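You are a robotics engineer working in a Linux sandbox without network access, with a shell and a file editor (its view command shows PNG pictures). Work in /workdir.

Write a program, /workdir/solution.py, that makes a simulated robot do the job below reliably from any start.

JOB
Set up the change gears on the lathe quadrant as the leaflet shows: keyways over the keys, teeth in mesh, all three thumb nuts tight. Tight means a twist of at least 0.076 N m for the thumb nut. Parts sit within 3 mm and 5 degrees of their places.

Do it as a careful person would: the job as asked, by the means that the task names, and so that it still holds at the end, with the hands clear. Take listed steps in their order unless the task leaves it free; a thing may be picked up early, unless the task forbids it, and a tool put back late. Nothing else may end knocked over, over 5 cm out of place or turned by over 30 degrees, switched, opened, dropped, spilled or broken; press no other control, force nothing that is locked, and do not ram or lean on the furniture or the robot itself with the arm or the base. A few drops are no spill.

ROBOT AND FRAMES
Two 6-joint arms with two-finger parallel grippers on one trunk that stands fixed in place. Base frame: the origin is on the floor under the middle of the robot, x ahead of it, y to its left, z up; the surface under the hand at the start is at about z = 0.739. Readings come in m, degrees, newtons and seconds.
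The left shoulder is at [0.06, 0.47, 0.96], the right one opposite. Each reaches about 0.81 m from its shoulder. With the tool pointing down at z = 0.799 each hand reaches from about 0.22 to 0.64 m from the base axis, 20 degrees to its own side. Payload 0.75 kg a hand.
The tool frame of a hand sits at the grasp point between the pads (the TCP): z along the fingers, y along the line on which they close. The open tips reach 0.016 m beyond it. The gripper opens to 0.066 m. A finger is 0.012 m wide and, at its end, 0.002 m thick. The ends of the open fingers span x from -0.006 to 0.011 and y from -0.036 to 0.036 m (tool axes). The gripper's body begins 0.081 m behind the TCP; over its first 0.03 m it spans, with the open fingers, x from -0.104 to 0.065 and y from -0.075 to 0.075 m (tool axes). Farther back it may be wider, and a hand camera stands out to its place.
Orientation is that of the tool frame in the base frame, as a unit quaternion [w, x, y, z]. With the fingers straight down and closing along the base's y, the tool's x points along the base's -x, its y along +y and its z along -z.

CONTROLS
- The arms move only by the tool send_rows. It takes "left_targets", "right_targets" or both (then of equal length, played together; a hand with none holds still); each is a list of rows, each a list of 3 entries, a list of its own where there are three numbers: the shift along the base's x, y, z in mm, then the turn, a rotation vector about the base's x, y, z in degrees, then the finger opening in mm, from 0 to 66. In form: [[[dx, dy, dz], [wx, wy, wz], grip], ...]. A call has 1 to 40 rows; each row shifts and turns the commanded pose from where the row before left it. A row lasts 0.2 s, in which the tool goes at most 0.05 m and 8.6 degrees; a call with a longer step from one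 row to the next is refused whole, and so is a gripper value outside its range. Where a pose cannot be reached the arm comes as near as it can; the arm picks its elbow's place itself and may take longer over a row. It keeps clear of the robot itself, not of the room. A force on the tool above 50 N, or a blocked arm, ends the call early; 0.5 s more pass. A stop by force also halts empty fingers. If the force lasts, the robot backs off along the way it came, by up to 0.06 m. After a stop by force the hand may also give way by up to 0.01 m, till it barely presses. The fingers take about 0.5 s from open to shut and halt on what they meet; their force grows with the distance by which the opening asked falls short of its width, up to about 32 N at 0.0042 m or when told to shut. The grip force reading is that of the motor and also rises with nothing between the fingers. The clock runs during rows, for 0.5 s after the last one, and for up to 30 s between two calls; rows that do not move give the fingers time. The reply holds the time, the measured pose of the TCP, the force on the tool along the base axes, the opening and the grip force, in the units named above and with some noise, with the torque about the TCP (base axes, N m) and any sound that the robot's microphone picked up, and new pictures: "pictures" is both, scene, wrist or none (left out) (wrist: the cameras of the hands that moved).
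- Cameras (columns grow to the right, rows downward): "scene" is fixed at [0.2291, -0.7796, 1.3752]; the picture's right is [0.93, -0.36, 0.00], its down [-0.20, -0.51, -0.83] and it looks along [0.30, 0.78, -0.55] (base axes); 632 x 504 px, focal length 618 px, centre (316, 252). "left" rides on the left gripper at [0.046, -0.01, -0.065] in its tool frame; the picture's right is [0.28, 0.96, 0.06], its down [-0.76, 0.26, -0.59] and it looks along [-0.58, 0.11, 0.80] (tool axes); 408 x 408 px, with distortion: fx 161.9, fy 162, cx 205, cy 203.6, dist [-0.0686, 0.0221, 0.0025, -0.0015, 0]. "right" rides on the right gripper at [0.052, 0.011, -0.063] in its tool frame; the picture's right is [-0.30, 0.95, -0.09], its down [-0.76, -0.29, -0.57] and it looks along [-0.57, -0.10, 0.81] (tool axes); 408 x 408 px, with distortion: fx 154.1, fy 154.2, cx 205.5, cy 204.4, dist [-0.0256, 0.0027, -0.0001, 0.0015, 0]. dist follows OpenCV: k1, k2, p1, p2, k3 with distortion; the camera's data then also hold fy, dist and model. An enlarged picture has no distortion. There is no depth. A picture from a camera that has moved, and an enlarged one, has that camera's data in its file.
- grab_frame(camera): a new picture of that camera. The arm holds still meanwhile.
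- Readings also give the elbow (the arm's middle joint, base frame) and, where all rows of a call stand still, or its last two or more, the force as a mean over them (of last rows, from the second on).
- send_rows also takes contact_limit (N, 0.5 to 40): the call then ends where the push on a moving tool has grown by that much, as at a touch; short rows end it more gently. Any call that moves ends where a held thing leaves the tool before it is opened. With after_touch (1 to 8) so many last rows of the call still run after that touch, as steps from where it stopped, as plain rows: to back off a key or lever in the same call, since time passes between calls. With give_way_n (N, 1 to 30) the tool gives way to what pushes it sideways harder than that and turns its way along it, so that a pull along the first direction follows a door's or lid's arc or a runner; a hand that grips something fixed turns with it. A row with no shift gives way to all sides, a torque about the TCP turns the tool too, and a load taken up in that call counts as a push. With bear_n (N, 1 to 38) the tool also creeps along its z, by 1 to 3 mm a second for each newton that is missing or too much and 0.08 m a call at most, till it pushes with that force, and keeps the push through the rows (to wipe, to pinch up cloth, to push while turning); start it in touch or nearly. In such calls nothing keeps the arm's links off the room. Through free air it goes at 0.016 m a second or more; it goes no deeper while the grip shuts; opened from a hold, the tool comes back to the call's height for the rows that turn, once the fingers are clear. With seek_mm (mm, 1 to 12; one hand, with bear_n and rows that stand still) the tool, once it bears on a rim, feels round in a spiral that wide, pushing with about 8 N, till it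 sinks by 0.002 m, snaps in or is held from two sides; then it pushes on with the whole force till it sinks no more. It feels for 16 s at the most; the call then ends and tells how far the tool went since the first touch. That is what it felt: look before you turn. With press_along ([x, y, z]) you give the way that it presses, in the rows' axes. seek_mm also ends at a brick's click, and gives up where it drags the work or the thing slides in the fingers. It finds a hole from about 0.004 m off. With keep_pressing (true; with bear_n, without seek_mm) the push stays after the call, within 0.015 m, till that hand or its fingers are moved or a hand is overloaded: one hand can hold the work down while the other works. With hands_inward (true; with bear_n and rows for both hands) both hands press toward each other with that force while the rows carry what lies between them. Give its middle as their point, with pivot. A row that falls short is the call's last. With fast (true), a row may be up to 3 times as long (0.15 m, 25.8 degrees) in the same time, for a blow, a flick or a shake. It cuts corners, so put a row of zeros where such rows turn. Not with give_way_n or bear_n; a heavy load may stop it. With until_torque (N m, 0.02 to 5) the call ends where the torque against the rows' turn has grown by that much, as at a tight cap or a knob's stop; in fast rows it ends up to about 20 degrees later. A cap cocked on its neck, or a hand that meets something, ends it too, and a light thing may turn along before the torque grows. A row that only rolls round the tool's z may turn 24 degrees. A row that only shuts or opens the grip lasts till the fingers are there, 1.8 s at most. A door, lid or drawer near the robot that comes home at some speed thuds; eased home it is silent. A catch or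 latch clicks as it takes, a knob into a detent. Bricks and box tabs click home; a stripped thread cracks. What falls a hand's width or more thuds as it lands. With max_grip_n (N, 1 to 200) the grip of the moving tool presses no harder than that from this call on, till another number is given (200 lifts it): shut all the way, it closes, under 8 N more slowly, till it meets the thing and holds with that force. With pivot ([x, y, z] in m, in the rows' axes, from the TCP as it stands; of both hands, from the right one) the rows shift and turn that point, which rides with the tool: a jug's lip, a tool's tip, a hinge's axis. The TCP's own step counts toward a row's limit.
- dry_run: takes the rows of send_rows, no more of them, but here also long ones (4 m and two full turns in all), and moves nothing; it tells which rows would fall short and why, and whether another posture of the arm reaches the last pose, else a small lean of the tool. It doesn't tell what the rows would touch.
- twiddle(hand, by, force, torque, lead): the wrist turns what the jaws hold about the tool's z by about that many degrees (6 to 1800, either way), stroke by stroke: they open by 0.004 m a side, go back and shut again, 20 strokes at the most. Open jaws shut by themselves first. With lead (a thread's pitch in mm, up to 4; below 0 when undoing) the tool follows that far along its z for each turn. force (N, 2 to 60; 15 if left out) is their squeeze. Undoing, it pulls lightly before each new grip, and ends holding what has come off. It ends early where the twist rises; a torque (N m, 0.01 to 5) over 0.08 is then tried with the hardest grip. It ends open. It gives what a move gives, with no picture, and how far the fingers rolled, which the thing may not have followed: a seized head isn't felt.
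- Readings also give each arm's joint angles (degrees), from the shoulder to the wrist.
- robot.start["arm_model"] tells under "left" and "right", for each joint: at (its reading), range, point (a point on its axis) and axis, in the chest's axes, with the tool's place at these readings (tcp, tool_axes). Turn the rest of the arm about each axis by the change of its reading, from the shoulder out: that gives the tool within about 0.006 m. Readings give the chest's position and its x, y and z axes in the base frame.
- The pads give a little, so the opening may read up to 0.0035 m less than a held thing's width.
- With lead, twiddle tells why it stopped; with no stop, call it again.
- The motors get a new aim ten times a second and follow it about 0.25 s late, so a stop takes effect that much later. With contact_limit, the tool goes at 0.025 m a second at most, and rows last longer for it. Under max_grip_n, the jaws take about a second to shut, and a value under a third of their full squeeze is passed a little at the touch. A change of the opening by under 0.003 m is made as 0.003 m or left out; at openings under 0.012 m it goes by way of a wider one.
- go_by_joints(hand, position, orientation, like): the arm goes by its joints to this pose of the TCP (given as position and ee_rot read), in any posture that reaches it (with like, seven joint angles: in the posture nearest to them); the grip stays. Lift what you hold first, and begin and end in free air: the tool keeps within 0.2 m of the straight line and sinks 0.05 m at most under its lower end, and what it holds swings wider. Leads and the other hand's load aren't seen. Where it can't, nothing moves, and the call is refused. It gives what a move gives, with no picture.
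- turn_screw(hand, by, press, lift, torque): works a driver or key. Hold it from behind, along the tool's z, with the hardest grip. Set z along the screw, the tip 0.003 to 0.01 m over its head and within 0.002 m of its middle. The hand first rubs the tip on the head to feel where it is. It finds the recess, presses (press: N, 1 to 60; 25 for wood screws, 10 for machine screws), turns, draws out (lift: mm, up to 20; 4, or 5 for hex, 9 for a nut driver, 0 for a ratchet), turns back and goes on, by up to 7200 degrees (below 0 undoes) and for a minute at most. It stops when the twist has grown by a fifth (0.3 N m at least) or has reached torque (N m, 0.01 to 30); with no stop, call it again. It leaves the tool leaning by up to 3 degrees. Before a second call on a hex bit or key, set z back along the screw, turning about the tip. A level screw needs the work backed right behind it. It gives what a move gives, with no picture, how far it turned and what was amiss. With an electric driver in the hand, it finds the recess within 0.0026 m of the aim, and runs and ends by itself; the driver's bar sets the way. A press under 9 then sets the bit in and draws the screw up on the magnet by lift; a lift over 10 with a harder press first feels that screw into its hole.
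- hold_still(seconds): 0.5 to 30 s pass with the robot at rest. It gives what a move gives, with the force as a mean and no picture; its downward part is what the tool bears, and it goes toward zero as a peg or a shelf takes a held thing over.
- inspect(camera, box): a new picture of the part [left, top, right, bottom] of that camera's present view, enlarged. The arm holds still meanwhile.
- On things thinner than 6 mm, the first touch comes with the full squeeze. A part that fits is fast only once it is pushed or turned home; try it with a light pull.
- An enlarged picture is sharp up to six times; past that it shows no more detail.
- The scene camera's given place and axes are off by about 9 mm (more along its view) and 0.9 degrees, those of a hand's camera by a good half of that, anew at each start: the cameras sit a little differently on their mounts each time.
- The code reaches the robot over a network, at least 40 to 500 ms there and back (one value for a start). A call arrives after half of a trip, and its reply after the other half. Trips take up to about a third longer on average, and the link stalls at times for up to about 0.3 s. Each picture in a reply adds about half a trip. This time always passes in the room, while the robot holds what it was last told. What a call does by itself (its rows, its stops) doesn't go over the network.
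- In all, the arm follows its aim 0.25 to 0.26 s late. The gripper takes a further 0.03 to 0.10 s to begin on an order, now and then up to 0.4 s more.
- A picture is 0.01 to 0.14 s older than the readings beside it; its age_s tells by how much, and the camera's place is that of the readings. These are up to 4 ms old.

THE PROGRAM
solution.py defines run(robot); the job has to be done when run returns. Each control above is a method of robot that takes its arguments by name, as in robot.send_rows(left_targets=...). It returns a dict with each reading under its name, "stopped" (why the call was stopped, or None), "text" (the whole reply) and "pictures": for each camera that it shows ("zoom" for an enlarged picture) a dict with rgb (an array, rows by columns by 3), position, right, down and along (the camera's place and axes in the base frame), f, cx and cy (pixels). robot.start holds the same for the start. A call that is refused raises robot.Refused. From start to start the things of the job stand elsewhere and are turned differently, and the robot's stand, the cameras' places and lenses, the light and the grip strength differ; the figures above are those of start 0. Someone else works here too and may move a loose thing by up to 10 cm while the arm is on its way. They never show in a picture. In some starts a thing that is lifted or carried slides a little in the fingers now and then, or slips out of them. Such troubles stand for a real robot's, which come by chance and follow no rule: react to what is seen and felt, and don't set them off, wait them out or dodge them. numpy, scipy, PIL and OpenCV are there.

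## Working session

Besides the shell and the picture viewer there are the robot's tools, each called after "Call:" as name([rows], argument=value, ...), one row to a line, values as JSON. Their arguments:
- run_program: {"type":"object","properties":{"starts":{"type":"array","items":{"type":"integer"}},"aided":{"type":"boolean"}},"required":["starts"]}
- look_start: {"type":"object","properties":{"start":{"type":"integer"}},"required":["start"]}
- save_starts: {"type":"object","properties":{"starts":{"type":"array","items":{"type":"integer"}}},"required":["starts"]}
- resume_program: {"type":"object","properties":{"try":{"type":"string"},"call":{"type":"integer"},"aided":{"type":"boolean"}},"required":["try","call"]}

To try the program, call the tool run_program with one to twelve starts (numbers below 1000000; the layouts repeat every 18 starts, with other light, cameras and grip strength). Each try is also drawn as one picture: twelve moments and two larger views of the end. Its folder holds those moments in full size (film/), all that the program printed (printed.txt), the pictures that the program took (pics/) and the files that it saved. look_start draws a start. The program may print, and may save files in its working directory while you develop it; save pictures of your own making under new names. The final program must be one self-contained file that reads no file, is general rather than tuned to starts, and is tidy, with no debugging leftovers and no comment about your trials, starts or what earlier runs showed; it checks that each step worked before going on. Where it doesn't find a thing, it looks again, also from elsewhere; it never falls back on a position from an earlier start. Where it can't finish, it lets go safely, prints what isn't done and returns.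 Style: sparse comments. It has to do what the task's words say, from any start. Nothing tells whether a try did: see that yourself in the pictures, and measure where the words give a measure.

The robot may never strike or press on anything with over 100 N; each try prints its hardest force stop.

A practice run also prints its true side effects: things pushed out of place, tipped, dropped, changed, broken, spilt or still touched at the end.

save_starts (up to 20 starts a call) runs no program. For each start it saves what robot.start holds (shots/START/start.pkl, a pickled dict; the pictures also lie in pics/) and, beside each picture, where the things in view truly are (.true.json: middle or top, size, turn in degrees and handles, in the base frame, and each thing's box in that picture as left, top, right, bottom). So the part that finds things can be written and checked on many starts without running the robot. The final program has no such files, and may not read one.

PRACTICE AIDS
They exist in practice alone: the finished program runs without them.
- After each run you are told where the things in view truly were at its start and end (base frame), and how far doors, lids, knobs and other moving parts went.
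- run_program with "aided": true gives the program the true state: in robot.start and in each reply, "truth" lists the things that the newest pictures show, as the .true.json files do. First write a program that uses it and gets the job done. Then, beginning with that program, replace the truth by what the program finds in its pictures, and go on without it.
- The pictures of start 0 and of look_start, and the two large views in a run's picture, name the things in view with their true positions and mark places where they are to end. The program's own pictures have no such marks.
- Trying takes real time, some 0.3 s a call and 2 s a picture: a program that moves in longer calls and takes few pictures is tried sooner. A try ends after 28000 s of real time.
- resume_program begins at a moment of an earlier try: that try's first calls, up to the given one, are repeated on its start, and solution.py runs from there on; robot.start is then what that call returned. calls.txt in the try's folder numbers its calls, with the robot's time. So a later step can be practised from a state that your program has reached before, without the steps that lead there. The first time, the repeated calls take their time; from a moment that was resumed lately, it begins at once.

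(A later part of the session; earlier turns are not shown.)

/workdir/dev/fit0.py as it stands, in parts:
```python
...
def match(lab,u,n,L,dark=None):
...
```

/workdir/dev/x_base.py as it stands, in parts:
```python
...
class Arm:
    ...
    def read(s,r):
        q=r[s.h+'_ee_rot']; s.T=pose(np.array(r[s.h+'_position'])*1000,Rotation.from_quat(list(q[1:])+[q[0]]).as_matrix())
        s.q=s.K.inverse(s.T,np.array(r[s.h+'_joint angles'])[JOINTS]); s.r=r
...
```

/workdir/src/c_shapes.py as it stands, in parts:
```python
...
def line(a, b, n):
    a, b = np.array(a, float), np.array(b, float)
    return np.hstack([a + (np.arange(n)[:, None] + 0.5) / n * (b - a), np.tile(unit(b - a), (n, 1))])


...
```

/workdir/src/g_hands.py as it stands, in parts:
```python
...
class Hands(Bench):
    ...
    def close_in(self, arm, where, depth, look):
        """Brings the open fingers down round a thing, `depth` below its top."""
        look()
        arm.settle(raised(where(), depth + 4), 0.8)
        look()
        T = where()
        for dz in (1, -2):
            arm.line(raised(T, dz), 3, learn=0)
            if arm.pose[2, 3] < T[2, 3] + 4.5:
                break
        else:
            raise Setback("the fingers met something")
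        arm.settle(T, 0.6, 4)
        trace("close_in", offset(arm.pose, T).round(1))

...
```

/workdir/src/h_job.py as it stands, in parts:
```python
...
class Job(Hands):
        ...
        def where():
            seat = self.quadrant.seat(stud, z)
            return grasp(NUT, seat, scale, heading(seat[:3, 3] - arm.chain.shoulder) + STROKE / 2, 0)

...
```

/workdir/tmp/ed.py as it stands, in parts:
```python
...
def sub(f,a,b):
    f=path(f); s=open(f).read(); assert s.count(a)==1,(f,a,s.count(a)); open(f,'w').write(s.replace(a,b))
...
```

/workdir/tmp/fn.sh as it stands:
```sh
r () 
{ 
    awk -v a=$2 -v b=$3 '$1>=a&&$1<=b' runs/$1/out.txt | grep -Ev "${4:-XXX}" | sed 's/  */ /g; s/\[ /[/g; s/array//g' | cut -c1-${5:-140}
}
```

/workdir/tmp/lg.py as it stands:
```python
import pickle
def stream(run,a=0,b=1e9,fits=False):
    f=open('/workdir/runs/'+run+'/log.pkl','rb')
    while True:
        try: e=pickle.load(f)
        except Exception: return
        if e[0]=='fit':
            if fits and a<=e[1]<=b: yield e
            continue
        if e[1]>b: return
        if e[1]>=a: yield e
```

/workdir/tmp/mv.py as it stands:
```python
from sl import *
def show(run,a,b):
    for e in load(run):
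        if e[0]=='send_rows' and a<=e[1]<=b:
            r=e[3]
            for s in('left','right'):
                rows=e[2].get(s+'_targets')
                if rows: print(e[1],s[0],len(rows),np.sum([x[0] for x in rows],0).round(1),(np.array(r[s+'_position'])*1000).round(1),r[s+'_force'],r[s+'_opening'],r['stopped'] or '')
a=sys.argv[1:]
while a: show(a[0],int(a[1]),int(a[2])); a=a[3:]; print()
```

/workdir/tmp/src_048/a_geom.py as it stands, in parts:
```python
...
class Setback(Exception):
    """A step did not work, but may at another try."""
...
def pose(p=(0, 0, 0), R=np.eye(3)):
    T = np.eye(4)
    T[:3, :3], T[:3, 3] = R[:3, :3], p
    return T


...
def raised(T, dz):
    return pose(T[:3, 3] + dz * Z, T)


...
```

```bash
cd /workdir; . tmp/fn.sh; grep -n " CK " runs/054_start71/out.txt | sed -n 7,9p; a=$(grep " CK 7" runs/054_start71/out.txt | cut -d' ' -f1); b=$(grep " CK 8" runs/054_start71/out.txt | cut -d' ' -f1); r 054_start71 $((a-8)) $b "look|hold|keyed" 150 | head -70
```

```text
174:335 CK 6 mount iron gear B 19.4
225:414 CK 7 mount steel gear A 19.4
282:493 CK 8 mount spacer C 19.4
406 press 35 19.69 [-0.1 0.4 0. 0.2 0. 0. ] F36 q-64 bus 303,10 762 y-2 t0|iro 303,10 765 y-1 t0
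407 press 40 19.69 [-0.1 0.4 0. 0.2 0. 0. ] F41 q-64 bus 303,10 762 y-2 t0|iro 303,10 765 y-1 t0
408 press 42 19.69 [-0.1 0.4 0. 0.2 0. 0. ] F42 q-64 bus 303,10 762 y-2 t0|iro 303,10 765 y-1 t0
414 measure left iron gear 0.75 seen 1.00 inn [-0.5 0.5 0.3 0. -0. 0.4] err [-1.4 -1.2 0.3 0.5]
414 EXAMINE iron gear B [-0.7 -0.2 20. 0.1 0. -0.6] F0 q-64 bus 303,10 762 y-2 t0|iro 303,10 765 y-1 t0
414 CK 7 mount steel gear A 19.4
417 measure left iron gear 0.77 seen 1.00 inn [-0.4 0.5 0.3 0. -0. -0. ] err [-1.4 -1.4 -0. 0.5]
417 EXAMINE iron gear B [-0.6 -0.2 19.7 0. 0. -0.6] F0 q-64 bus 303,10 762 y-2 t0|iro 303,10 765 y-1 t0
420 measure left bush 0.71 seen 1.00 inn [-0.2 0. 0.6 0.1 -0. -0.2] err [-1.3 -1.9 0. 0.8]
420 EXAMINE bush A [-0.1 -0.2 17. 0. 0. -0.3] F0 q-64 bus 267,45 762 y-1 t0
422 plan steel gear left 0.18 [(0, 0.82, 32), (0, 0.79, -2)]
434 close_in [0.3 0. -0.8 -0.1 -0.1 0.1]
435 clasp 44.50 45.26
438 measure left steel gear 0.73 seen 0.95 inn [-0.7 0.3 0.3 0.2 -0.1 -0. ] err [-3.3 -1.4 2.7 0.3]
441 measure left steel gear 0.75 seen 0.94 inn [-0. 0.1 0.4 -0.1 -0. -0. ] err [-1.1 -1.1 0.5 -0.1]
446 lower 39.70 [-0.4 -0.1 -0.1 0.2 0.1 0. ]
447 lower 36.20 [-0.4 0.4 0.8 0.2 0.1 0.1]
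448 lower 32.70 [-0. 0.1 3.5 0.1 0. 0.1]
448 thread steel gear A 0 36.24 19.40 F7 q-64 bus 267,45 762 y-1 t0|ste 267,44 783 y-1 t0
449 coax 0.70 [-0.1 0.4 -1. 0.3 0.1 0.1]
450 coax 1.00 [-0.2 0.3 -1.3 0.3 -0. -0.2]
451 press 5 35.06 [-0.2 0.3 0.1 0.4 0.1 -0.2] F6 q-64 bus 267,45 762 y-1 t0|ste 267,45 781 y-1 t0
453 measure left steel gear 0.77 seen 0.94 inn [0.1 0.3 0.1 -0. -0.1 0. ] err [-1. -0.7 0.5 0.7]
453 engaged 35.03 0.23
454 lower 31.56 [-0. -0.2 3.3 0.2 -0. -0.2]
461 measure left iron gear 0.67 seen 1.00 inn [0.2 0. -1.1 0.2 0.3 3.9] err [-0.7 -1.6 -1.6 10.4]
461 EXAMINE iron gear B [0.1 0.2 18.3 -0.2 0.3 3.3] F0 q-64 bus 303,10 762 y-8 t0|iro 303,10 765 y-7 t0
464 measure left steel gear 0.89 seen 1.00 inn [-0.2 -0.2 0.2 0.1 -0.2 0.2] err [-1.1 -1.1 0.3 0. ]
464 EXAMINE steel gear A [0.1 -0.3 34.9 0.2 0. -0.1] F0 q-64 bus 267,45 762 y0 t0|ste 267,44 781 y0 t0
471 lower 35.40 [0.1 -0.9 -0.3 -0.3 -0.1 -0.1]
472 lower 31.90 [-0.1 -1.1 2.8 -0.1 -0.1 -0.1]
473 lower 28.40 [-0. -1. 5.2 -0.2 -0. -0.2]
474 press 5 33.13 [-0.1 -0.6 -0.5 -0. 0. 0.5] F8 q-64 bus 267,45 762 y-5 t0|ste 267,44 779 y-5 t0
475 press 10 30.43 [-0.4 -0.3 -2.9 0.2 -0. 0.4] F10 q-64 bus 267,45 762 y-5 t0|ste 267,45 776 y-5 t0
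476 press 15 25.43 [-0.7 -0. -5.4 0.3 0.1 0.1] F12 q-64 bus 267,45 762 y-5 t0|ste 267,45 771 y-5 t0
477 press 15 19.89 [-0.6 -0.2 -6. 0.4 0.1 0.2] F13 q-64 bus 267,45 762 y-5 t0|ste 267,45 765 y-5 t0
478 press 15 19.78 [-0.5 -0.3 -0.1 0.3 0. 0.2] F20 q-64 bus 267,45 762 y-5 t0|ste 267,45 765 y-5 t0
479 press 20 19.76 [-0.4 -0.3 -0. 0.3 -0.1 0. ] F25 q-64 bus 267,45 762 y-5 t0|ste 267,45 765 y-5 t0
480 press 25 19.77 [-0.4 -0.3 0. 0.2 -0. 0. ] F31 q-64 bus 267,45 762 y-5 t0|ste 267,45 765 y-5 t0
481 press 30 19.77 [-0.4 -0.3 0. 0.2 -0. 0. ] F34 q-64 bus 267,45 762 y-5 t0|ste 267,45 765 y-5 t0
482 press 35 19.77 [-0.4 -0.3 0. 0.2 -0. 0. ] F38 q-64 bus 267,45 762 y-5 t0|ste 267,45 765 y-5 t0
483 press 40 19.77 [-0.4 -0.3 -0. 0.2 -0. 0. ] F43 q-64 bus 267,45 762 y-5 t0|ste 267,45 765 y-5 t0
484 press 42 19.77 [-0.3 -0.3 -0. -0. -0.1 0.1] F47 q-64 bus 267,45 762 y-5 t0|ste 267,45 765 y-5 t0
490 measure left iron gear 0.72 seen 1.00 inn [-0.2 0.4 0.8 0.1 -0. 0. ] err [-1.2 -1.4 0.4 10.4]
490 EXAMINE iron gear B [-0.5 0. 20.2 0.1 0.1 3.3] F0 q-64 bus 303,10 762 y-8 t0|iro 303,10 765 y-7 t0
493 measure left steel gear 0.85 seen 1.00 inn [-0.5 0.5 0.3 0.2 -0.2 0.4] err [-1.5 -1.4 0.3 0.2]
493 EXAMINE steel gear A [-0.7 -0.2 20.1 0.3 0.1 -4.9] F0 q-64 bus 267,45 762 y-5 t0|ste 267,45 765 y-5 t0
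493 CK 8 mount spacer C 19.4
```

```bash
cd /workdir/tmp; cat tt.py | head -20; python3 tt.py 054_start82 508-540 iron; python3 tt.py 054_start71 417-465 iron
```

```text
from lg import *; import sys,numpy as np
run=sys.argv[1]; a,b=map(int,sys.argv[2].split('-')); name=sys.argv[3]; last=None
for e in stream(run,a,b):
    s=sorted({(round(t['centre'][0]*200)*5,round(t['centre'][1]*200)*5,round(t['centre'][2]*200)*5,round((t.get('tilt') or 0)/10)*10) for t in e[3].get('truth',[]) if name in t['name']})
    if s!=last: print(e[1],e[0],s); last=s
508 inspect [(300, 5, 760, 0)]
417 inspect [(305, 10, 770, 0)]
```

```bash
cd /workdir/tmp; cat > yy.py <<'E'
from lg import *; import sys,numpy as np
wrap=lambda a:(a+180)%360-180
run=sys.argv[1]; a,b=map(int,sys.argv[2].split('-')); name=sys.argv[3]; last=None
for e in stream(run,a,b):
    tr=e[3].get('truth',[]); Q=[t for t in tr if 'quad' in t['name']]
    s=[(round(wrap(t['yaw']-Q[0]['yaw'])),round(t['centre'][2]*1000)) for t in tr if name in t['name']] if Q else None
    if s and s!=last:
        r=e[3]; print(e[1],e[0],s,[ (np.round(np.array(r[k+'_position'])*1000).tolist(),round(r[k+'_opening']*1000)) for k in('left','right') if k+'_position' in r], {k:(len(v),v[0][2],v[-1][2]) for k,v in e[2].items() if k.endswith('targets')}); last=s
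E
python3 yy.py 054_start82 508-540 iron; python3 yy.py 054_start71 417-465 iron; python3 mv.py 054_start82 529 536; python3 mv.py 054_start71 452 460
```

```text
508 inspect [(-1, 761)] [] {}
519 send_rows [(7, 761)] [([270.0, 36.0, 801.0], 23), ([259.0, -420.0, 959.0], 66)] {'left_targets': (1, 22.65923688207665, 22.65923688207665)}
532 send_rows [(8, 761)] [([268.0, 38.0, 839.0], 23), ([259.0, -420.0, 959.0], 66)] {'left_targets': (11, 22.65923688207665, 22.65923688207665)}
417 inspect [(-1, 771)] [] {}
450 send_rows [(-7, 771)] [([267.0, 38.0, 797.0], 44), ([257.0, -416.0, 958.0], 66)] {'left_targets': (24, 0.0, 0.0)}
529 l 4 [ 0.1  0.  -4.7] [268.7  36.6 783.8] [1.7, -1.7, 39.0] 0.0231 
530 l 4 [-0.6  1.3 -2.2] [268.7  36.7 783.8] [-1.5, 4.9, 41.0] 0.0231 
531 l 5 [ 16.2 -30.5  52.1] [268.4  37.4 784.3] [-2.8, 8.1, 2.2] 0.0231 
532 l 11 [ 0.2 -1.9 67.5] [268.1  38.1 839. ] [0.7, -0.6, -4.1] 0.0231 
533 l 7 [ 32.8 -30.   -9.5] [296.9   1.9 842. ] [-4.6, 9.8, 0.0] 0.0231 
534 l 1 [ 0.   1.7 -5.8] [297.9   2.1 838.6] [-3.4, 3.9, 1.5] 0.0231 
535 l 1 [0. 0. 0.] [298.5   3.  837.6] [-4.1, 7.2, 1.0] 0.0658 

452 l 4 [ 1.9 -4.1 10.6] [267.2  37.6 796.8] [2.1, -3.3, 0.5] 0.0445 
454 l 1 [-0.6  2.9 -9. ] [267.2  37.5 796.5] [0.1, -1.3, 8.4] 0.0445 
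455 l 1 [ 1.2 -4.5 11.6] [267.2  37.6 796.4] [-0.9, -0.3, 0.6] 0.0445 
456 l 4 [0. 0. 0.] [267.   37.9 796.4] [-1.3, -1.0, -1.6] 0.0517 
457 l 10 [ 1.5 -1.2 56.9] [267.4  37.1 846.5] [-0.5, 0.6, -5.0] 0.0517 
458 l 7 [ 37.2 -29.  -10.7] [302.7   6.8 846.4] [-6.2, 10.8, 0.9] 0.0517 
459 l 1 [0. 0. 0.] [303.9   5.9 846.5] [-1.7, 4.4, 1.3] 0.0658 
```

```bash
cd /workdir/tmp; cat > jp.py <<'E'
from lg import *
import glob,re,sys,numpy as np
wrap=lambda a:(a+180)%360-180
for d in sorted(sum((glob.glob('/workdir/runs/%s*'%a) for a in sys.argv[1:]),[])):
    run=d.split('/')[-1]
    lines=open(d+'/out.txt').read().split('\n')
    marks={int(l.split()[2]):int(l.split()[0]) for l in lines if re.match(r'\d+ CK \d',l)}
    if 8 not in marks: continue
    last=None; out=[]
    for e in stream(run,marks[7],marks.get(10,marks[8])):
        tr=e[3].get('truth',[]); Q=[t for t in tr if 'quad' in t['name']]; I=[t for t in tr if 'iron' in t['name']]; S=[t for t in tr if 'steel' in t['name']]
        if not(Q and I): continue
        y=wrap(I[0]['yaw']-Q[0]['yaw'])
        if last is not None and abs(y-last)>2.5: out.append((e[1],'s7' if e[1]<marks[8] else 's8+',round(last),round(y),[round((s['foot_top_z'][0]-I[0]['foot_top_z'][1])*1000) for s in S]))
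        last=y
    print(run,out)
E
timeout 550 python3 jp.py 047 048 054 | grep -v '\[\]$'
```

```text
054_start71 [(450, 's7', -1, -7, [5])]
054_start82 [(519, 's7', -1, 7, [7])]
054_start83 [(482, 's7', -2, 1, [-11])]
```

```bash
cd /workdir; cat src/f_bench.py
```

```text
from e_arm import *
#---


# ---------------------------------------------------------------- finding the things on the table

TABLE, BOARD, PEG = 739, 12, 20
STAND = (165, 845)  # front and top of the robot's stand
REACH = 735
MATCH = 0.33
KIT = [BUSH] * 3 + GEARS + [SPACER] * 2 + [NUT] * 3
PATCHES = list(itertools.product((260, 440, 620), (-440, -220, 0, 220, 440)))
CELL = 4
CELLS = np.stack(np.meshgrid(np.arange(160, 760, CELL), np.arange(-640, 640, CELL), indexing="ij"), -1)


class Part(Frame):
    """`place` is "table", "hand", "stud" or, as long as it is not known, None."""
    blur = 0.005

    def __init__(self, belief, kind):
        super().__init__(belief)
        self.kind, self.points, self.place, self.key_known = kind, kind.points, None, False

    def outline(self, eye):
        return self.kind.outline(eye) if self.key_known or self.kind.teeth else self.kind.body(eye)

    @property
    def middle(self):
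        return apply(self.pose, self.kind.height / 2 * Z)


class Quadrant(Frame):
    """The plate with all that has been fitted to it."""
    points = np.vstack([FOOTPRINT, FOOTPRINT + 22 * Z, STUD_RINGS[:, :3]])

    def __init__(self, belief):
        super().__init__(belief, pose(TABLE * Z))
        self.fitted, self.found = [(BOSS, BOSS_AT)], False

    def seat(self, stud, z, turn=0.0):
        return self.pose @ pose(np.r_[STUDS[stud], z] * self.belief.scale) @ spin(turn)

    @property
    def solids(self):
        return np.vstack([STUD_SOLIDS] + [kind.solids + [x, y, 0, 0, z, z] for kind, (x, y, z) in self.fitted])

    def outline(self, eye):
        edges = [plate_outline(eye)] + [moved(pose(p), kind.body(eye - p)) for kind, p in self.fitted]
        return unhidden(np.vstack(edges), eye, self.solids)


def scan(camera, view, centre, radius, kind, tilt):
    """Likely poses of such a part in a square of the table, with their scores."""
    C, scale, found = camera.pose, camera.belief.scale, []
    n = int(22 * radius / norm(C[:3, 3] - centre)) + 1
    for cell in itertools.product((2 * np.arange(n) + 1 - n) * radius / n, repeat=2):
        P = apply(inv(C), centre + [*cell, 0])
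        uv, pixels = view.uv(P), 1.45 * radius / n * view.f / max(P[2], 1)
        if P[2] < 50 or (uv < -pixels).any() or (uv > view.size + pixels).any():
            continue
        step = max(2, round((2.4 if kind.teeth else 1) * view.f / norm(C[:3, 3] - centre)))
        reach = int(pixels / step) + 1
        for stance in kind.stances(tilt):
            p = centre + [*cell, 0] + stance[:3, 3] * scale
            T = pose(apply(inv(C), p) / scale, inv(C) @ stance)
            edges = kind.sketch(inv(T)[:3, 3])
            _, score, _, at = cv2.minMaxLoc(slide(view, T, edges[::1 + len(edges) // 160], reach, step))
            ray = C[:3, :3] @ view.rays(view.uv(T[:3, 3]) + (np.array(at) - reach) * step)
            found.append((score, pose(C[:3, 3] + ray * (p[2] - C[2, 3]) / ray[2], stance)))
    return sorted(found, key=lambda f: -f[0])


def sight_point(eye, p, z):
    """Where the line of sight through `p` is at that height."""
    return eye + (p - eye) * (z - eye[2]) / (p[2] - eye[2])


def distinct(points, distance):
    kept = []
    for p in points:
        if all(norm(p - other) > distance for other in kept):
            kept.append(p)
    return kept


def likeness(kind, fit):
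    """Above MATCH where the fit shows such a part: a gear by its teeth, the rest by edges running every way."""
    view = fit.view
    if kind.teeth:
        hits, shown = view.support(fit.T, kind.marks[len(kind.key):])
        return hits.sum() / max(shown.sum(), 40) * (angle(fit.T[:3, 2], -fit.T[:3, 3]) < 72)
    edges = kind.body(inv(fit.T)[:3, 3])
    hits, shown = view.support(fit.T, edges, max(0.25 * view.f / norm(fit.T[:3, 3]), 0.9))
    share = (view.project(fit.T, edges)[2] @ circle(1, 0)[:8, :2].T) ** 2
    return min(hits.sum() / max(shown.sum(), 0.4 * len(edges)), *(hits @ share + 2) / (shown @ share + 5.5))


def knurled(fit):
    """How much of a nut's knurl the picture shows, which is most from the side."""
    view, ribs = fit.view, KNURL[KNURL[:, :2] @ unit(inv(fit.T)[:3, 3])[:2] > 6]
    reach = max(0.9 * view.f / norm(fit.T[:3, 3]), 2)
    return view.nearest_edges(*view.project(fit.T, ribs)[1:], reach)[1].sum() / 40 if len(ribs) else 0


def keyed(kind, fit, margin=0.0):
    """The fitted pose, turned to where the picture best shows the key, and how clearly it does."""
    scored = []
    for turn in wrap(np.arange(0, 360, 360 / (kind.teeth or 240))):
        T = fit.T @ spin(turn)
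        edges = unhidden(kind.key, inv(T)[:3, 3], kind.solids)
        hits, shown = fit.view.support(T, edges) if len(edges) else (0, 0)
        scored.append((np.sum(hits - 0.3 * shown) + margin * (turn == 0) - 1e-4 * abs(turn), turn))
    best, turn = max(scored)
    rival = max(score for score, other in scored if abs(wrap(other - turn)) > 9)
    trace("keyed", kind.name, turn, best, rival)
    return fit.T @ spin(turn), best - rival


def stamped_turn(view, T):
    """The turn of the steel gear at `T` when its keyway is covered: by its stamped number, then by its teeth."""
    eye, cover, turns = inv(T)[:3, 3], [(0, 0, -1, SPACER.radius + 0.6, 10, 35)], np.arange(-40, 40, 0.25)
    P = 9.7 * Z + np.linspace(14.3, 16.7, 9)[:, None, None] * (rot((turns[:, None] + STAMP_TURN) * Z) @ X)
    ink = cv2.morphologyEx(view.sample(view.uv(apply(T, P)))[..., 0], cv2.MORPH_BLACKHAT, np.ones((1, 25)))
    at, ink = unhidden(np.dstack([P, np.tile(turns, (len(P), 1)), ink]).reshape(-1, 5), eye, cover)[:, 3:].T
    inked = np.exp(-((at - turns[:, None]) / 8) ** 4) @ ink
    rough = turns[inked.argmax()] if inked.max() > 4 * np.median(inked) else 0
    return max(rough + np.arange(-6.5, 7, 0.5),
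               key=lambda turn: view.support(T, unhidden(moved(spin(turn), STEEL.marks), eye, cover))[0].sum())


def rectangle_gap(P, x, y, turn, length):
    """Distance from the outline of a board, below zero inside it."""
    d = abs((P - [x, y]) @ spin(turn)[:2, :2]) - length * np.array([1, 0.785]) / 2
    return norm(np.maximum(d, 0), axis=-1) + np.minimum(d.max(-1), 0)


def fit_board(wood):
    """The rectangle that takes in the most cells of wood (1) and the fewest of table (-1)."""
    centre = CELLS[cv2.minMaxLoc(cv2.blur(wood, (45, 45), borderType=cv2.BORDER_CONSTANT))[3][::-1]]
    near = norm(CELLS - centre, axis=2) < 250
    fits = [minimize(lambda board: wood[near] @ np.tanh(rectangle_gap(CELLS[near], *board) / 6), [*centre, turn, 270],
                     bounds=[(None, None)] * 3 + [(240, 295)], tol=1e-5) for turn in (0, 45, 90, 135)]
    return min(fits, key=lambda fit: fit.fun).x


class Bench:
    """The robot's picture of the table."""

    def __init__(self, robot):
        self.belief = Belief()
        self.arms = [Arm(robot, side, self.belief) for side in ("left", "right")]
        self.scene = Camera(robot, "scene", self.belief)
        self.quadrant = Quadrant(self.belief)
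        self.parts = [Part(self.belief, kind) for kind in KIT]
        self.board_map, self.pegs = None, []

    @property
    def table(self):
        return self.quadrant.pose[2, 3] + FOOT

    @property
    def missing(self):
        return [part for part in self.parts if not part.place]

    def rate(self, camera, kind, fit):
        """The likeness of a loose part, or 0 where a bare peg of a board fits the picture better."""
        score, top = likeness(kind, fit), apply(camera.to_base(fit.T), kind.height / 2 * Z) + kind.height / 2 * Z
        if kind.teeth or norm(top - self.quadrant.seat("B", UPPER)[:3, 3]) < 90:
            return score
        score += 0.15 * knurled(fit) if kind is NUT else 0
        T = camera.to_view(pose(sight_point(camera.pose[:3, 3], top, self.table + PEG) - (PEG - BOARD) * Z))
        rivals = (locate(fit.view, peg.body, T, spread(T, 2, 2, 1, 0.03 * norm(T[:3, 3])), 6, 2) for peg in PEGS)
        return 0 if score > MATCH and any(rival.merit > fit.merit + 0.06 for rival in rivals) else score

    def look(self, camera, thing, tries=12):
        """Measures the thing where it is expected. Gives the fit, or None if it is not there."""
        _, cov = self.belief.predict(camera, None, thing)
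        margin = 3 + 3 * np.sqrt(min(cov[0, 0], cov[1, 1]))
        view = camera.snap(apply(thing.pose, thing.points * self.belief.scale), margin)
        if camera.arm and camera.arm.part:
            view.hide(view.uv(apply(camera.to_view(camera.arm.pose @ camera.arm.hold), camera.arm.part.points)))
        guess, cov = self.belief.predict(camera, view.q, thing)
        fit = locate(view, thing.outline, guess, 1.5 * cov + spread(guess, 1, 0.5, 0.5), tries)
        score = fit.score * min(fit.seen / 0.2, 0.9) if thing is self.quadrant else self.rate(camera, thing.kind, fit)
        trace("look", camera, thing, fit, score, guess)
        if score < MATCH:
            return None
        self.belief.observe(camera, thing, fit)
        return fit

    def find_quadrant(self, camera, centre, radius):
        centre, found = np.r_[centre, TABLE], []
        view = camera.snap(around(centre, [radius + 30, radius + 30, 20]))
        for boss in distinct([T[:3, 3] for _, T in scan(camera, view, centre, radius, BOSS, 0)], 30)[:4]:
            for turn in range(0, 360, 4):
                T = camera.to_view(pose(boss) @ spin(turn) @ pose(-BOSS_AT * self.belief.scale))
                found.append((slide(view, T, self.quadrant.outline(inv(T)[:3, 3])[::3], 3, 4).max(), T))
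        found.sort(key=lambda f: -f[0])
        fits = [locate(view, self.quadrant.outline, T, spread(T, 6, 2, 3, 0.05 * norm(T[:3, 3])), 40)
                for _, T in found[:4]]
        best = max(fits, key=lambda fit: fit.merit, default=None)
        if not best or best.score < 0.35:
            return False
        T = camera.to_base(best.T)
        self.quadrant.put(pose(sight_point(camera.pose[:3, 3], T[:3, 3], TABLE), spin(heading(T[:3, 0]))), 20, 9, 5)
        self.belief.observe(camera, self.quadrant, best)
        self.quadrant.found = bool(self.look(camera, self.quadrant))
        return self.quadrant.found

    def snap_unknown(self, camera, points, margin=0.0):
        """A picture in which the things that are already known are ignored."""
        view, Q = camera.snap(points, margin), camera.to_view(self.quadrant.pose)
        known = [(part.kind, camera.to_view(part.pose)) for part in self.parts if part.place == "table"]
        known += [(PEGS[1], camera.to_view(T)) for T in self.pegs]
        for kind, T in known + [(kind, Q @ pose(p)) for kind, p in self.quadrant.fitted]:
            if T[2, 3] > 50:
                view.hide(view.uv(apply(T, kind.points * 0.9)))
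        return view

    def identify(self, camera, spot, kinds):
        """The kind of the part at this spot, if any, with its tilt and fit."""
        view, results = self.snap_unknown(camera, [spot + 8 * Z], 48), []
        for kind in kinds:
            for tilt in (0, 20) if kind.teeth else (0, 30, 60, 90, 180)[:5 - (kind is SPACER)]:
                for _, T in scan(camera, view, spot, 12, kind, tilt)[:1 + (tilt == 90)]:
                    T = camera.to_view(T)
                    cov = spread(T, 1.5, 10 if tilt % 180 else 1, 4, 12)
                    fit = locate(view, kind.outline if kind.teeth else kind.body, T, cov, 20, 2)
                    score = self.rate(camera, kind, fit)
                    if score > MATCH + 0.07 * (kind not in GEARS):
                        results.append((score + (kind in GEARS) + 0.05 * (tilt == 0), kind, tilt, fit))
        trace("identify", camera, spot, *max(results, key=lambda r: r[0], default=(0,)))
        return max(results, key=lambda r: r[0], default=[None] * 4)[1:]

    def search(self, camera, patches, radius=110):
        """Looks in these squares of the table for the parts whose place is not known."""
        wanted, proposals, spots = [part.kind for part in self.missing], {}, []
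        eye, level = camera.pose[:3, 3], self.table + BOARD
        for centre in (np.r_[patch, level] for patch in patches if wanted):
            view = self.snap_unknown(camera, around(centre, [radius + 25, radius + 25, 20]))
            for kind in dict.fromkeys(wanted):
                for tilt in (0, 80) if kind in (BUSH, NUT) else (0,):
                    proposals.setdefault((kind, tilt), []).extend(scan(camera, view, centre, radius, kind, tilt))
        for (kind, tilt), found in proposals.items():
            found = sorted((f for f in found if f[0] > 0.07 and self.within_reach(f[1][:3, 3])), key=lambda f: -f[0])
            places = distinct([np.r_[apply(T, kind.height / 2 * Z)[:2], level] for _, T in found[:150]], 20)
            spots += [(i + tilt / 25, p) for i, p in enumerate(places[:len(wanted) + 5])]
        for spot in distinct([p for _, p in sorted(spots, key=lambda s: s[0])], 10):
            missing = {part.kind: part for part in self.missing}
            if not missing or self.taken(eye, spot + 8 * Z):
                continue
            kind, tilt, fit = self.identify(camera, spot, GEARS + [kind for kind in missing if not kind.teeth])
            if kind in missing and not self.taken(eye, apply(camera.to_base(fit.T), kind.height / 2 * Z)):
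                T, part = camera.to_base(fit.T), missing[kind]
                rest = self.table + kind.stances(tilt)[0][2, 3] + (BOARD / 2 if kind in (BUSH, NUT) else PEG)
                part.put(pose(sight_point(eye, T[:3, 3], rest), T), 20, 8, 5, 5)
                self.belief.observe(camera, part, fit)
                part.place, part.key_known = "table", False

    def search_quadrant(self, camera, part):
        """Looks for a part that has fallen on the quadrant, where it may lie at any height and tilt."""
        kind, found, best = part.kind, [], (MATCH + 0.07, None)

        def snap(points, margin):
            view, Q = camera.snap(points, margin), camera.to_view(self.quadrant.pose)
            view.hide_edges(Q, self.quadrant.outline(inv(Q)[:3, 3]), 1)
            return view

        tilts = (0, 25, 50) if kind.teeth else (0, 30, 60) if kind is SPACER else range(0, 181, 30)
        for stud in STUDS:
            centre = self.quadrant.seat(stud, 0)[:3, 3]
            view = snap([centre + 30 * Z], 80)
            for rise, tilt in itertools.product((0, PLATE, UPPER, SHOULDER + 3), tilts):
                found += scan(camera, view, centre + rise * Z, 50, kind, tilt)[:3]
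        for _ in range(12):
            if found:
                T = max(found, key=lambda f: f[0])[1]
                found = [f for f in found if norm(offset(f[1], T)[:3]) > 10 or angle(f[1][:3, 2], T[:3, 2]) > 35]
                view, T = snap(apply(T, kind.points), 12), camera.to_view(T)
                fit = locate(view, kind.outline if kind.teeth else kind.body, T, spread(T, 2, 10, 4, 10), 80)
                trace("identify", camera, camera.to_base(T)[:3, 3], likeness(kind, fit), kind, fit.seen, fit)
                best = max(best, (likeness(kind, fit) * min(fit.seen / 0.7, 1), fit), key=lambda b: b[0])
        if best[1]:
            part.put(camera.to_base(best[1].T), 8, 8, 5, 5)
            self.belief.observe(camera, part, best[1])
            part.place, part.key_known = "table", False

    def within_reach(self, p):
        return p[0] > STAND[0] - 15 and any(norm((p - arm.chain.shoulder)[:2]) < REACH for arm in self.arms)

    def taken(self, eye, p):
        return any(norm(sight_point(eye, p, part.middle[2]) - part.middle) < 0.5 * part.kind.radius + 9
                   for part in self.parts if part.place == "table")

    def map_boards(self, view):
        """Maps the distance to the boards, which are told from the table by their warmer colour."""
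        C = inv(self.scene.pose)
        table = np.median(view.sample(view.uv(apply(C @ self.quadrant.pose, FOOTPRINT * [1.15, 1.7, 1]))), axis=0)
        uv = view.uv(apply(C, [np.insert(CELLS * 1.0, 2, self.table + z, 2) for z in (0, BOARD)]))
        wood = view.shows(uv).all(0) * np.sign(((view.sample(uv) - table) @ [0, 1, 0.5]).min(0) - 0.3)
        first = rectangle_gap(CELLS, *fit_board(wood))
        self.board_map = np.minimum(first, rectangle_gap(CELLS, *fit_board(np.where(first < 10, -1, wood)))) - 1

    def board_gap(self, P):
        i = np.clip((P[..., :2] - CELLS[0, 0]) / CELL, 0, np.array(CELLS.shape[:2]) - 1).round().astype(int)
        return self.board_map[i[..., 0], i[..., 1]]

    def obstacles(self, but=np.zeros(2), Q=None):
        """Upright cylinders (x, y, radius, top) round all things except those at `but`, with the quadrant at `Q`."""
        scale, Q = self.belief.scale, self.quadrant.pose if Q is None else Q
        plate = np.c_[RIM[::6, :2] * 0.8, np.tile([0, 14, 0, PLATE], (len(RIM[::6]), 1))]
        rows = [[*apply(Q, scale * np.r_[x, y, 0])[:2], r * scale, Q[2, 3] + top * scale]
                for x, y, _, r, _, top in np.vstack([self.quadrant.solids, plate])]
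        rows += [[*part.middle[:2], part.kind.radius * scale, apply(part.pose, part.points * scale)[:, 2].max()]
                 for part in self.parts if part.place == "table"]
        rows += [[*T[:2, 3], PEGS[1].radius, T[2, 3] + PEGS[1].height] for T in self.pegs]
        return np.array([row for row in rows if norm(row[:2] - but[:2]) > 4])

    def clearance(self, P, obstacles):
        """Room between these points and all else. A gap above a thing counts twice."""
        x, y, radius, top = obstacles.T[:, :, None]
        things = np.maximum(np.hypot(P[:, 0] - x, P[:, 1] - y) - radius, 2 * (P[:, 2] - top))
        height = P[:, 2] - self.table
        boards = np.maximum(self.board_gap(P) - 2, 2 * (height - BOARD))
        stand = np.maximum(P[:, 0] - STAND[0], P[:, 2] - STAND[1]) / 2
        return min(things.min(), boards.min(), stand.min(), 2 * height.min())

    def measure(self, camera, kind, T, shift, tilt, turn):
        """Pose of a part that is about at `T`, from one picture alone; None if it is not there."""
        view = camera.snap(apply(T, kind.points * self.belief.scale), 3 + 2 * shift)
        guess = camera.to_view(T)
        fit = locate(view, kind.outline, guess, spread(guess, shift, tilt, turn, 1.6 * shift), int(30 + 10 * tilt))
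        trace("measure", camera, kind, fit, likeness(kind, fit), guess)
        return camera.to_base(keyed(kind, fit, 3)[0]) if likeness(kind, fit) > MATCH else None

    def study(self, camera, part):
        """Measures a loose part closely. Tells whether it is clear which way its key points."""
        part.key_known = False
        leaning = angle(part.pose[:3, 2], Z) > 5
        part.loosen(2, 0.3 + 2 * leaning, 3, tilt=5 * leaning)
        fit = self.look(camera, part, 30)
        if not fit:
            part.place = None
            raise Setback(f"the {part.kind.name} is not where it was")
        if part.kind in (BUSH, NUT):
            T = fit.T @ pose(part.kind.height * Z, rot(180 * X))
            flipped = locate(fit.view, part.outline, T, spread(T, 2, 3, 3, 4), 40)
            trace("flip", fit.merit, flipped.merit)
            if flipped.merit > fit.merit:
                fit = flipped
                part.put(camera.to_base(fit.T), 3, 3, 5, 3)
                self.belief.observe(camera, part, fit)
        key, clarity = keyed(part.kind, fit)
        T = part.pose @ spin(heading((inv(part.pose) @ camera.to_base(key))[:3, 0]))
        part.loosen(0, 0, 1, level(T) if angle(T[:3, 2], Z) < 5 else T)
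        part.key_known = True
        return part.kind is NUT or clarity > 3

    def see_fingers(self, arm):
        """Measures where the fingers are before the hand's camera. Tells whether they were seen well."""
        for gap in (30, 66):
            arm.grip(gap, gap)
            edges = finger_outline(arm.opening)
            view = arm.camera.snap(apply(arm.pose, edges[:, :3]), 12)
            view.hidden[:] = 0
            guess, cov = self.belief.predict(arm.camera, view.q, arm)
            cov += spread(guess, 1, 0.3, 0.3)
            starts = [guess] + [pose(p, guess) for p in around(guess[:3, 3], 1.4 * np.sqrt(cov.diagonal()[:3]))]
            fit = max((locate(view, lambda eye: edges, T, cov, 20) for T in starts), key=lambda f: f.merit)
            trace("look", arm.camera, arm, fit, fit.score, guess)
            if fit.score < 0.62:
                return False
            self.belief.observe(arm.camera, arm, fit)
        return True
```

```bash
cd /workdir/tmp; cat mv.py; python3 mv.py 054_start81 372 394; cd ..; . tmp/fn.sh; r 054_start81 372 394 "keyed" 150; grep -n "close_in" runs/054_start81/out.txt | cut -c1-80
```

```text
from sl import *
def show(run,a,b):
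    for e in load(run):
        if e[0]=='send_rows' and a<=e[1]<=b:
            r=e[3]
            for s in('left','right'):
                rows=e[2].get(s+'_targets')
                if rows: print(e[1],s[0],len(rows),np.sum([x[0] for x in rows],0).round(1),(np.array(r[s+'_position'])*1000).round(1),r[s+'_force'],r[s+'_opening'],r['stopped'] or '')
a=sys.argv[1:]
while a: show(a[0],int(a[1]),int(a[2])); a=a[3:]; print()
372 l 7 [16.7 41.6 -2.6] [294.2  -4.2 855.4] [7.4, -12.8, -2.3] 0.066 
375 l 26 [-42.6 424.2  83. ] [255.1 415.5 956.1] [5.0, -2.6, 1.6] 0.066 
376 r 27 [386.7  64.1 -81.9] [ 638.1 -360.1  860.6] [-15.2, -2.5, -0.8] 0.066 
378 r 6 [10.1  4.5  9. ] [ 648.2 -355.1  856.3] [16.3, 2.5, -2.4] 0.066 
379 r 8 [ -0.9  -1.9 -44.6] [ 650.3 -358.3  829.1] [0.8, 1.7, 2.7] 0.066 
380 r 1 [0. 0. 0.] [ 650.2 -358.3  828.6] [2.0, 1.4, 2.3] 0.066 
382 r 7 [  0.3  -1.  -20.5] [ 649.3 -358.5  809.8] [1.2, 0.4, 3.3] 0.066 
383 r 4 [ 3.1 -0.4 13.8] [ 649.4 -358.9  805.9] [10.8, 4.1, -4.0] 0.066 
384 r 4 [-0.4 -0.9 -0.8] [ 649.9 -359.6  807.8] [13.3, 2.9, -2.2] 0.066 
385 r 4 [-0.4 -0.7 -1. ] [ 648.2 -361.   803.4] [15.0, 4.4, -4.3] 0.066 
386 r 3 [ 0.6 -0.3  0.7] [ 649.1 -361.4  805.3] [14.3, 3.4, -2.8] 0.066 
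387 r 4 [-0.2 -0.1 -3. ] [ 648.9 -361.3  804.3] [13.3, 2.4, -2.6] 0.066 
388 r 3 [-0.3  0.5 -1.7] [ 649.1 -362.3  804.6] [3.9, 1.4, -2.3] 0.066 
389 r 3 [1.3 0.5 4.2] [ 651.  -361.8  806.4] [14.1, 3.0, -3.0] 0.066 
391 r 9 [ -2.9   0.5 -23.8] [ 651.6 -361.2  797.4] [-2.3, -0.4, 2.7] 0.066 
392 r 8 [ 0.2 -0.5 -2.9] [ 652.1 -361.3  794.9] [1.6, 0.1, 3.0] 0.066 
393 r 1 [14.3  4.  23.4] [ 659.9 -359.8  805.5] [-7.2, -1.6, -1.7] 0.066 
394 r 4 [0. 0. 0.] [ 660.5 -359.6  806.3] [-6.7, -0.1, -1.0] 0.066 

373 look left quadrant 0.62 seen 0.83 inn [-0.3 0. -0.1 0.1 -0.1 -0. ] err [5.6 2.5 -0.7 0. ]
374 measure left bush 0.68 seen 1.00 inn [-0.1 0.3 0.9 0.5 -0.2 0.1] err [5.3 2.9 -1.4 0.4]
374 EXAMINE bush B [-0.3 -0.1 17.3 0.3 0.4 -0.6] F0 q-82 bus 291,-7 765 y-1 t0
377 look right iron gear 0.62 seen 1.00 inn [-2.1 4.8 2.4 -0. -0.3 0.2] err [7.5 4.2 -0.6 40.8]
377 plan iron gear right 34.50 [(15, 0.9, -2)]
381 look right iron gear 0.62 seen 1.00 inn [-0.2 -0.3 0.3 -0. -0.1 -0. ] err [7.3 4. -0.4 0.8]
390 look right iron gear 0.63 seen 1.00 inn [-0.2 0.2 -0.3 0. -0. -0. ] err [7.1 4.1 -0.8 0.8]
392 SETBACK the fingers met something
36:87 close_in [ 0.1 -0.8  1.2 -0.1 -0.1  0. ]
48:116 close_in [ 0.3  0.2  1.  -0.   0.   0.1]
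59:140 close_in [-0.6  0.3 -0.7  0.1  0.6  0.2]
62:151 close_in [ 0.1  0.5  0.8  0.1 -0.1  0.2]
82:184 close_in [-0.3 -0.2  0.2 -0.1  0.3 -0.1]
85:201 close_in [ 0.6  0.2 -0.3 -0.3 -0.2 -0.2]
115:259 close_in [ 0.2  0.4 -0.5  0.2  0.1  0. ]
145:300 close_in [-0.   0.2  0.1 -0.  -0.   0.1]
174:342 close_in [-0.4  0.2  0.7 -0.1 -0.1  0. ]
262:558 close_in [ 2.1  0.8  2.7 -0.  -0.3  0.1]
276:598 close_in [ 0.7 -0.2  0.2  0.1 -0.2 -0.2]
329:685 close_in [ 0.2 -1.4  0.6 -0.3 -0.  -0. ]
384:768 close_in [-0.3  0.3 -0.6  0.2  0.1 -0.1]
488:1000 close_in [ 2.1  1.   3.2  0.2 -0.5 -0.3]
504:1039 close_in [ 0.1 -0.2  0.3 -0.3 -0.2 -0.2]
542:1091 close_in [ 0.3 -0.2  1.4 -0.  -0.1 -0. ]
559:1128 close_in [-0.2  0.9  0.4  0.2  0.1  0.2]
619:1276 close_in [ 2.9  1.5  2.3  0.1 -0.5 -0. ]
644:1324 close_in [ 0.3 -0.4  0.7 -0.2 -0.3 -0.1]
665:1365 close_in [0.4 0.5 0.9 0.1 0.2 0. ]
748:1512 CRASH .close_in(arm, lambda: part.pose @ grip, depth, look)
750:  File "solution.py", line 1392, in close_in
```

```bash
cd /workdir/tmp; cat ed.py; cat > e_$$.py <<'E'
from ed import *
sub('g','''        T = where()
        for dz in (1, -2):
            arm.line(raised(T, dz), 3, learn=0)
            if arm.pose[2, 3] < T[2, 3] + 4.5:
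                break
        else:
            raise Setback("the fingers met something")
''','''        T = where()
        for dz in (1, -2, -5, -8, -11):
            before = arm.pose[2, 3]
            arm.line(raised(T, dz), 3, learn=0)
            if arm.pose[2, 3] < T[2, 3] + 4.5:
                break
            if arm.pose[2, 3] > before - 1.2 or dz == -11:
                raise Setback("the fingers met something")
''')
E
python3 e_$$.py; rm e_$$.py; cd ..; grep -n "on_stud" -A12 src/c_shapes.py | head -50; grep -n "^[A-Z_, ]* = " src/c_shapes.py | cut -c1-160; cat r.sh; cat tmp/res.txt; sed -n 80,140p dev/rec.py
```

```text
import glob
def path(f): return glob.glob(f'/workdir/src/{f}_*.py')[0] if len(f)==1 else '/workdir/'+f
def sub(f,a,b):
    f=path(f); s=open(f).read(); assert s.count(a)==1,(f,a,s.count(a)); open(f,'w').write(s.replace(a,b))
def between(f,a,z,b):
    f=path(f); s=open(f).read(); assert s.count(a)==1,(f,a,s.count(a)); i=s.index(a); j=s.index(z,i+1) if z else len(s); open(f,'w').write(s[:i]+b+s[j:])
76:    def on_stud(self, z):
77-        """The part as it looks at that height on its stud, which fills the bore."""
78-        kind, core = copy.copy(self), [(self.solids[0, 2] - 0.1, SHOULDER), (3.9, TIP - 1.3)]
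79-        kind.solids = np.vstack([self.solids] + [(0, 0, -1, r, 0, max(top - z, 1)) for r, top in core])
80-        return kind
81-
82-    def stances(self, tilt):
83-        """The part resting with this tilt, facing every way."""
84-        c, s = abs(np.cos(np.radians(tilt))), np.sin(np.radians(tilt))
85-        T = pose((self.radius * s + self.height / 2 * c) * Z, rot(tilt * Y)) @ pose(-self.height / 2 * Z)
86-        return [spin(a) @ T for a in range(0, 360, 30 if s > 0.1 else 360)]
87-
88-
37:    P = edges[:, :3]
85:        T = pose((self.radius * s + self.height / 2 * c) * Z, rot(tilt * Y)) @ pose(-self.height / 2 * Z)
89:KEY = np.vstack([polyline([[9.6, 1.96, 3], [9.6, 1.96, 20.7], [9.6, 1.02, 22.56], [9.6, 0, 22.56]], [8, 4, 3]),
92:KEY = np.vstack([KEY, KEY * [1, -1, 1, 1, -1, 1]])
93:KEYWAY = polyline([[8.6, 2.24, 10], [9.94, 2.24, 10], [9.94, -2.24, 10], [8.6, -2.24, 10]], [4, 10, 4])
94:BORE = [(8.81, 10), (8.08, 9.28), (8.08, 0.72)]
95:STAMP_TURN = -91  # from a gear's keyway to its number
103:IRON, STEEL = gear("iron gear", 36), gear("steel gear", 26)
104:BRASS, FIBRE = gear("brass gear", 28), gear("fibre gear", 34)
105:SPACER = Kind("spacer", [(8.08, 13, 0.6, 9.3)], BORE + [(12.51, 10), (13, 9.44), (13, 0.4)], 26, 2, KEYWAY)
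106:BUSH = Kind("bush", [(5.08, 8, 3, 22.8), (5.08, 11, 0.5, 2.3)],
109:BUSH_TOP = Kind("bush", [(5.08, 8, 13, 22.8)], [(7.49, 23.5), (8, 22.87), (5.59, 23.5)], 16, 8, KEY[KEY[:, 2] > 13])
110:NUT = Kind("thumb nut", [(4.33, 11.8, 3.5, 13.4), (4.33, 10, 0.55, 3.5)],
113:BOSS = Kind("boss", [(15.9, 29.1, 0, 21.2)], [(29.1, 21.85), (15.9, 21.25)], 58.2, 0)
114:WALL = Kind("wall of the boss", [(-1, 6.6, 0, 21.2)], [(6.6, 21.2)], 15.3, 13)
115:STUD = Kind("stud", [(-1, 5, 0, 23.5)], [(5, 23.5)], 10, 9)
116:PEGS = [Kind("peg", [(-1, r, 0, 8), (-1, 7.4, 8, 12)], [(r, 0), (r, 8), (7.4, 8), (7.4, 12)], 2 * r, 0)
118:KNURL = np.vstack([line([x, y, 4], [x, y, 13], 3) for x, y in circle(11.8, 0, n=40)[:, :2]])
119:GEARS = [IRON, STEEL, BRASS, FIBRE]
120:TIGHT_FITS = GEARS + [SPACER]
122:STUDS = {"A": (-76.46, -1.91), "B": (-32.57, 14.08), "C": (8.66, -7.83)}
123:FOOT, PLATE, LOWER, UPPER, SHOULDER, TIP = -1.5, 16.4, 19.4, 29.4, 39.9, 47.6
124:BOSS_AT = 82 * X
125:STUD_SOLIDS = np.array([(*c, -1, r, PLATE, top) for c in STUDS.values() for r, top in ((4.9, SHOULDER), (3.9, 46.3))])
126:STUD_RINGS = np.vstack([circle(r, z, c) for c in STUDS.values() for r, z in ((5, PLATE), (4.9, SHOULDER), (2.93, TIP))])
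143:RIM = plate_rim()
144:FOOTPRINT = np.vstack([RIM[::4, :3], circle(BOSS.radius, 0, BOSS_AT, 16)[:, :3]])
159:FINGER_TIP = np.array([[8.4, 0, 16.3], [-1.5, 0, 16], [8.35, 1.76, 16.3], [-1.5, 1.76, 16]])
160:FINGER_BACK = np.array([[19.4, 5.64, -40], [-21.6, 5.64, -40], [19.5, 26.6, -40], [-21.6, 26.6, -40]])
# r.sh RUN CALL [script] : build a solution that resumes from a checkpoint
cd /workdir; sh b.sh $3; echo "RESUME=('$1',$2)" >> solution.py; [ -n "$4" ] && echo "$4" >> solution.py; true
RESUME={54:('048_start54',609),49:('048_start49',1361),48:('048_start48',1578),63:('048_start63',1426)}[START]
def SCRIPT(J):
    if START==54: KEY_TURNS['B']=-7; J.persist(*J.steps()[10]); KEY_TURNS['B']=-1
    for step in J.steps()[10:13] if START==54 else J.steps()[-2:]: J.persist(*step)
    if START!=54:
        for KEY_TURNS['A'] in (12,-12,0.6): J.persist(*step)
    J.stand_clear()
Job.thread=_th
def run(robot):
    global JOB,STEP
    t0=time.time(); Rec(robot); first=0
    if RESUME: JOB,first=_U(open('/workdir/runs/%s/ck%d.pkl'%RESUME,'rb')).load(); RB.n=RESUME[1]; JOB.__dict__.setdefault('pegs',[]); DROPPED.add(first); JOB.let_all_go()
    else: JOB=Job(RB)
    try:
        if SCRIPT: STEP=first; SCRIPT(JOB)
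        else:
            for STEP,step in list(enumerate(JOB.steps()))[first:LAST+1]:
                checkpoint(f'{STEP} '+' '.join(getattr(x,'__name__',None) or getattr(x,'name',None) or str(x) for x in step)); JOB.persist(*step)
            JOB.stand_clear()
        say('DONE')
    except (Exception,Abort): say('CRASH',traceback.format_exc()[-900:]); JOB.stand_clear()
    say('time',time.time()-t0)
```

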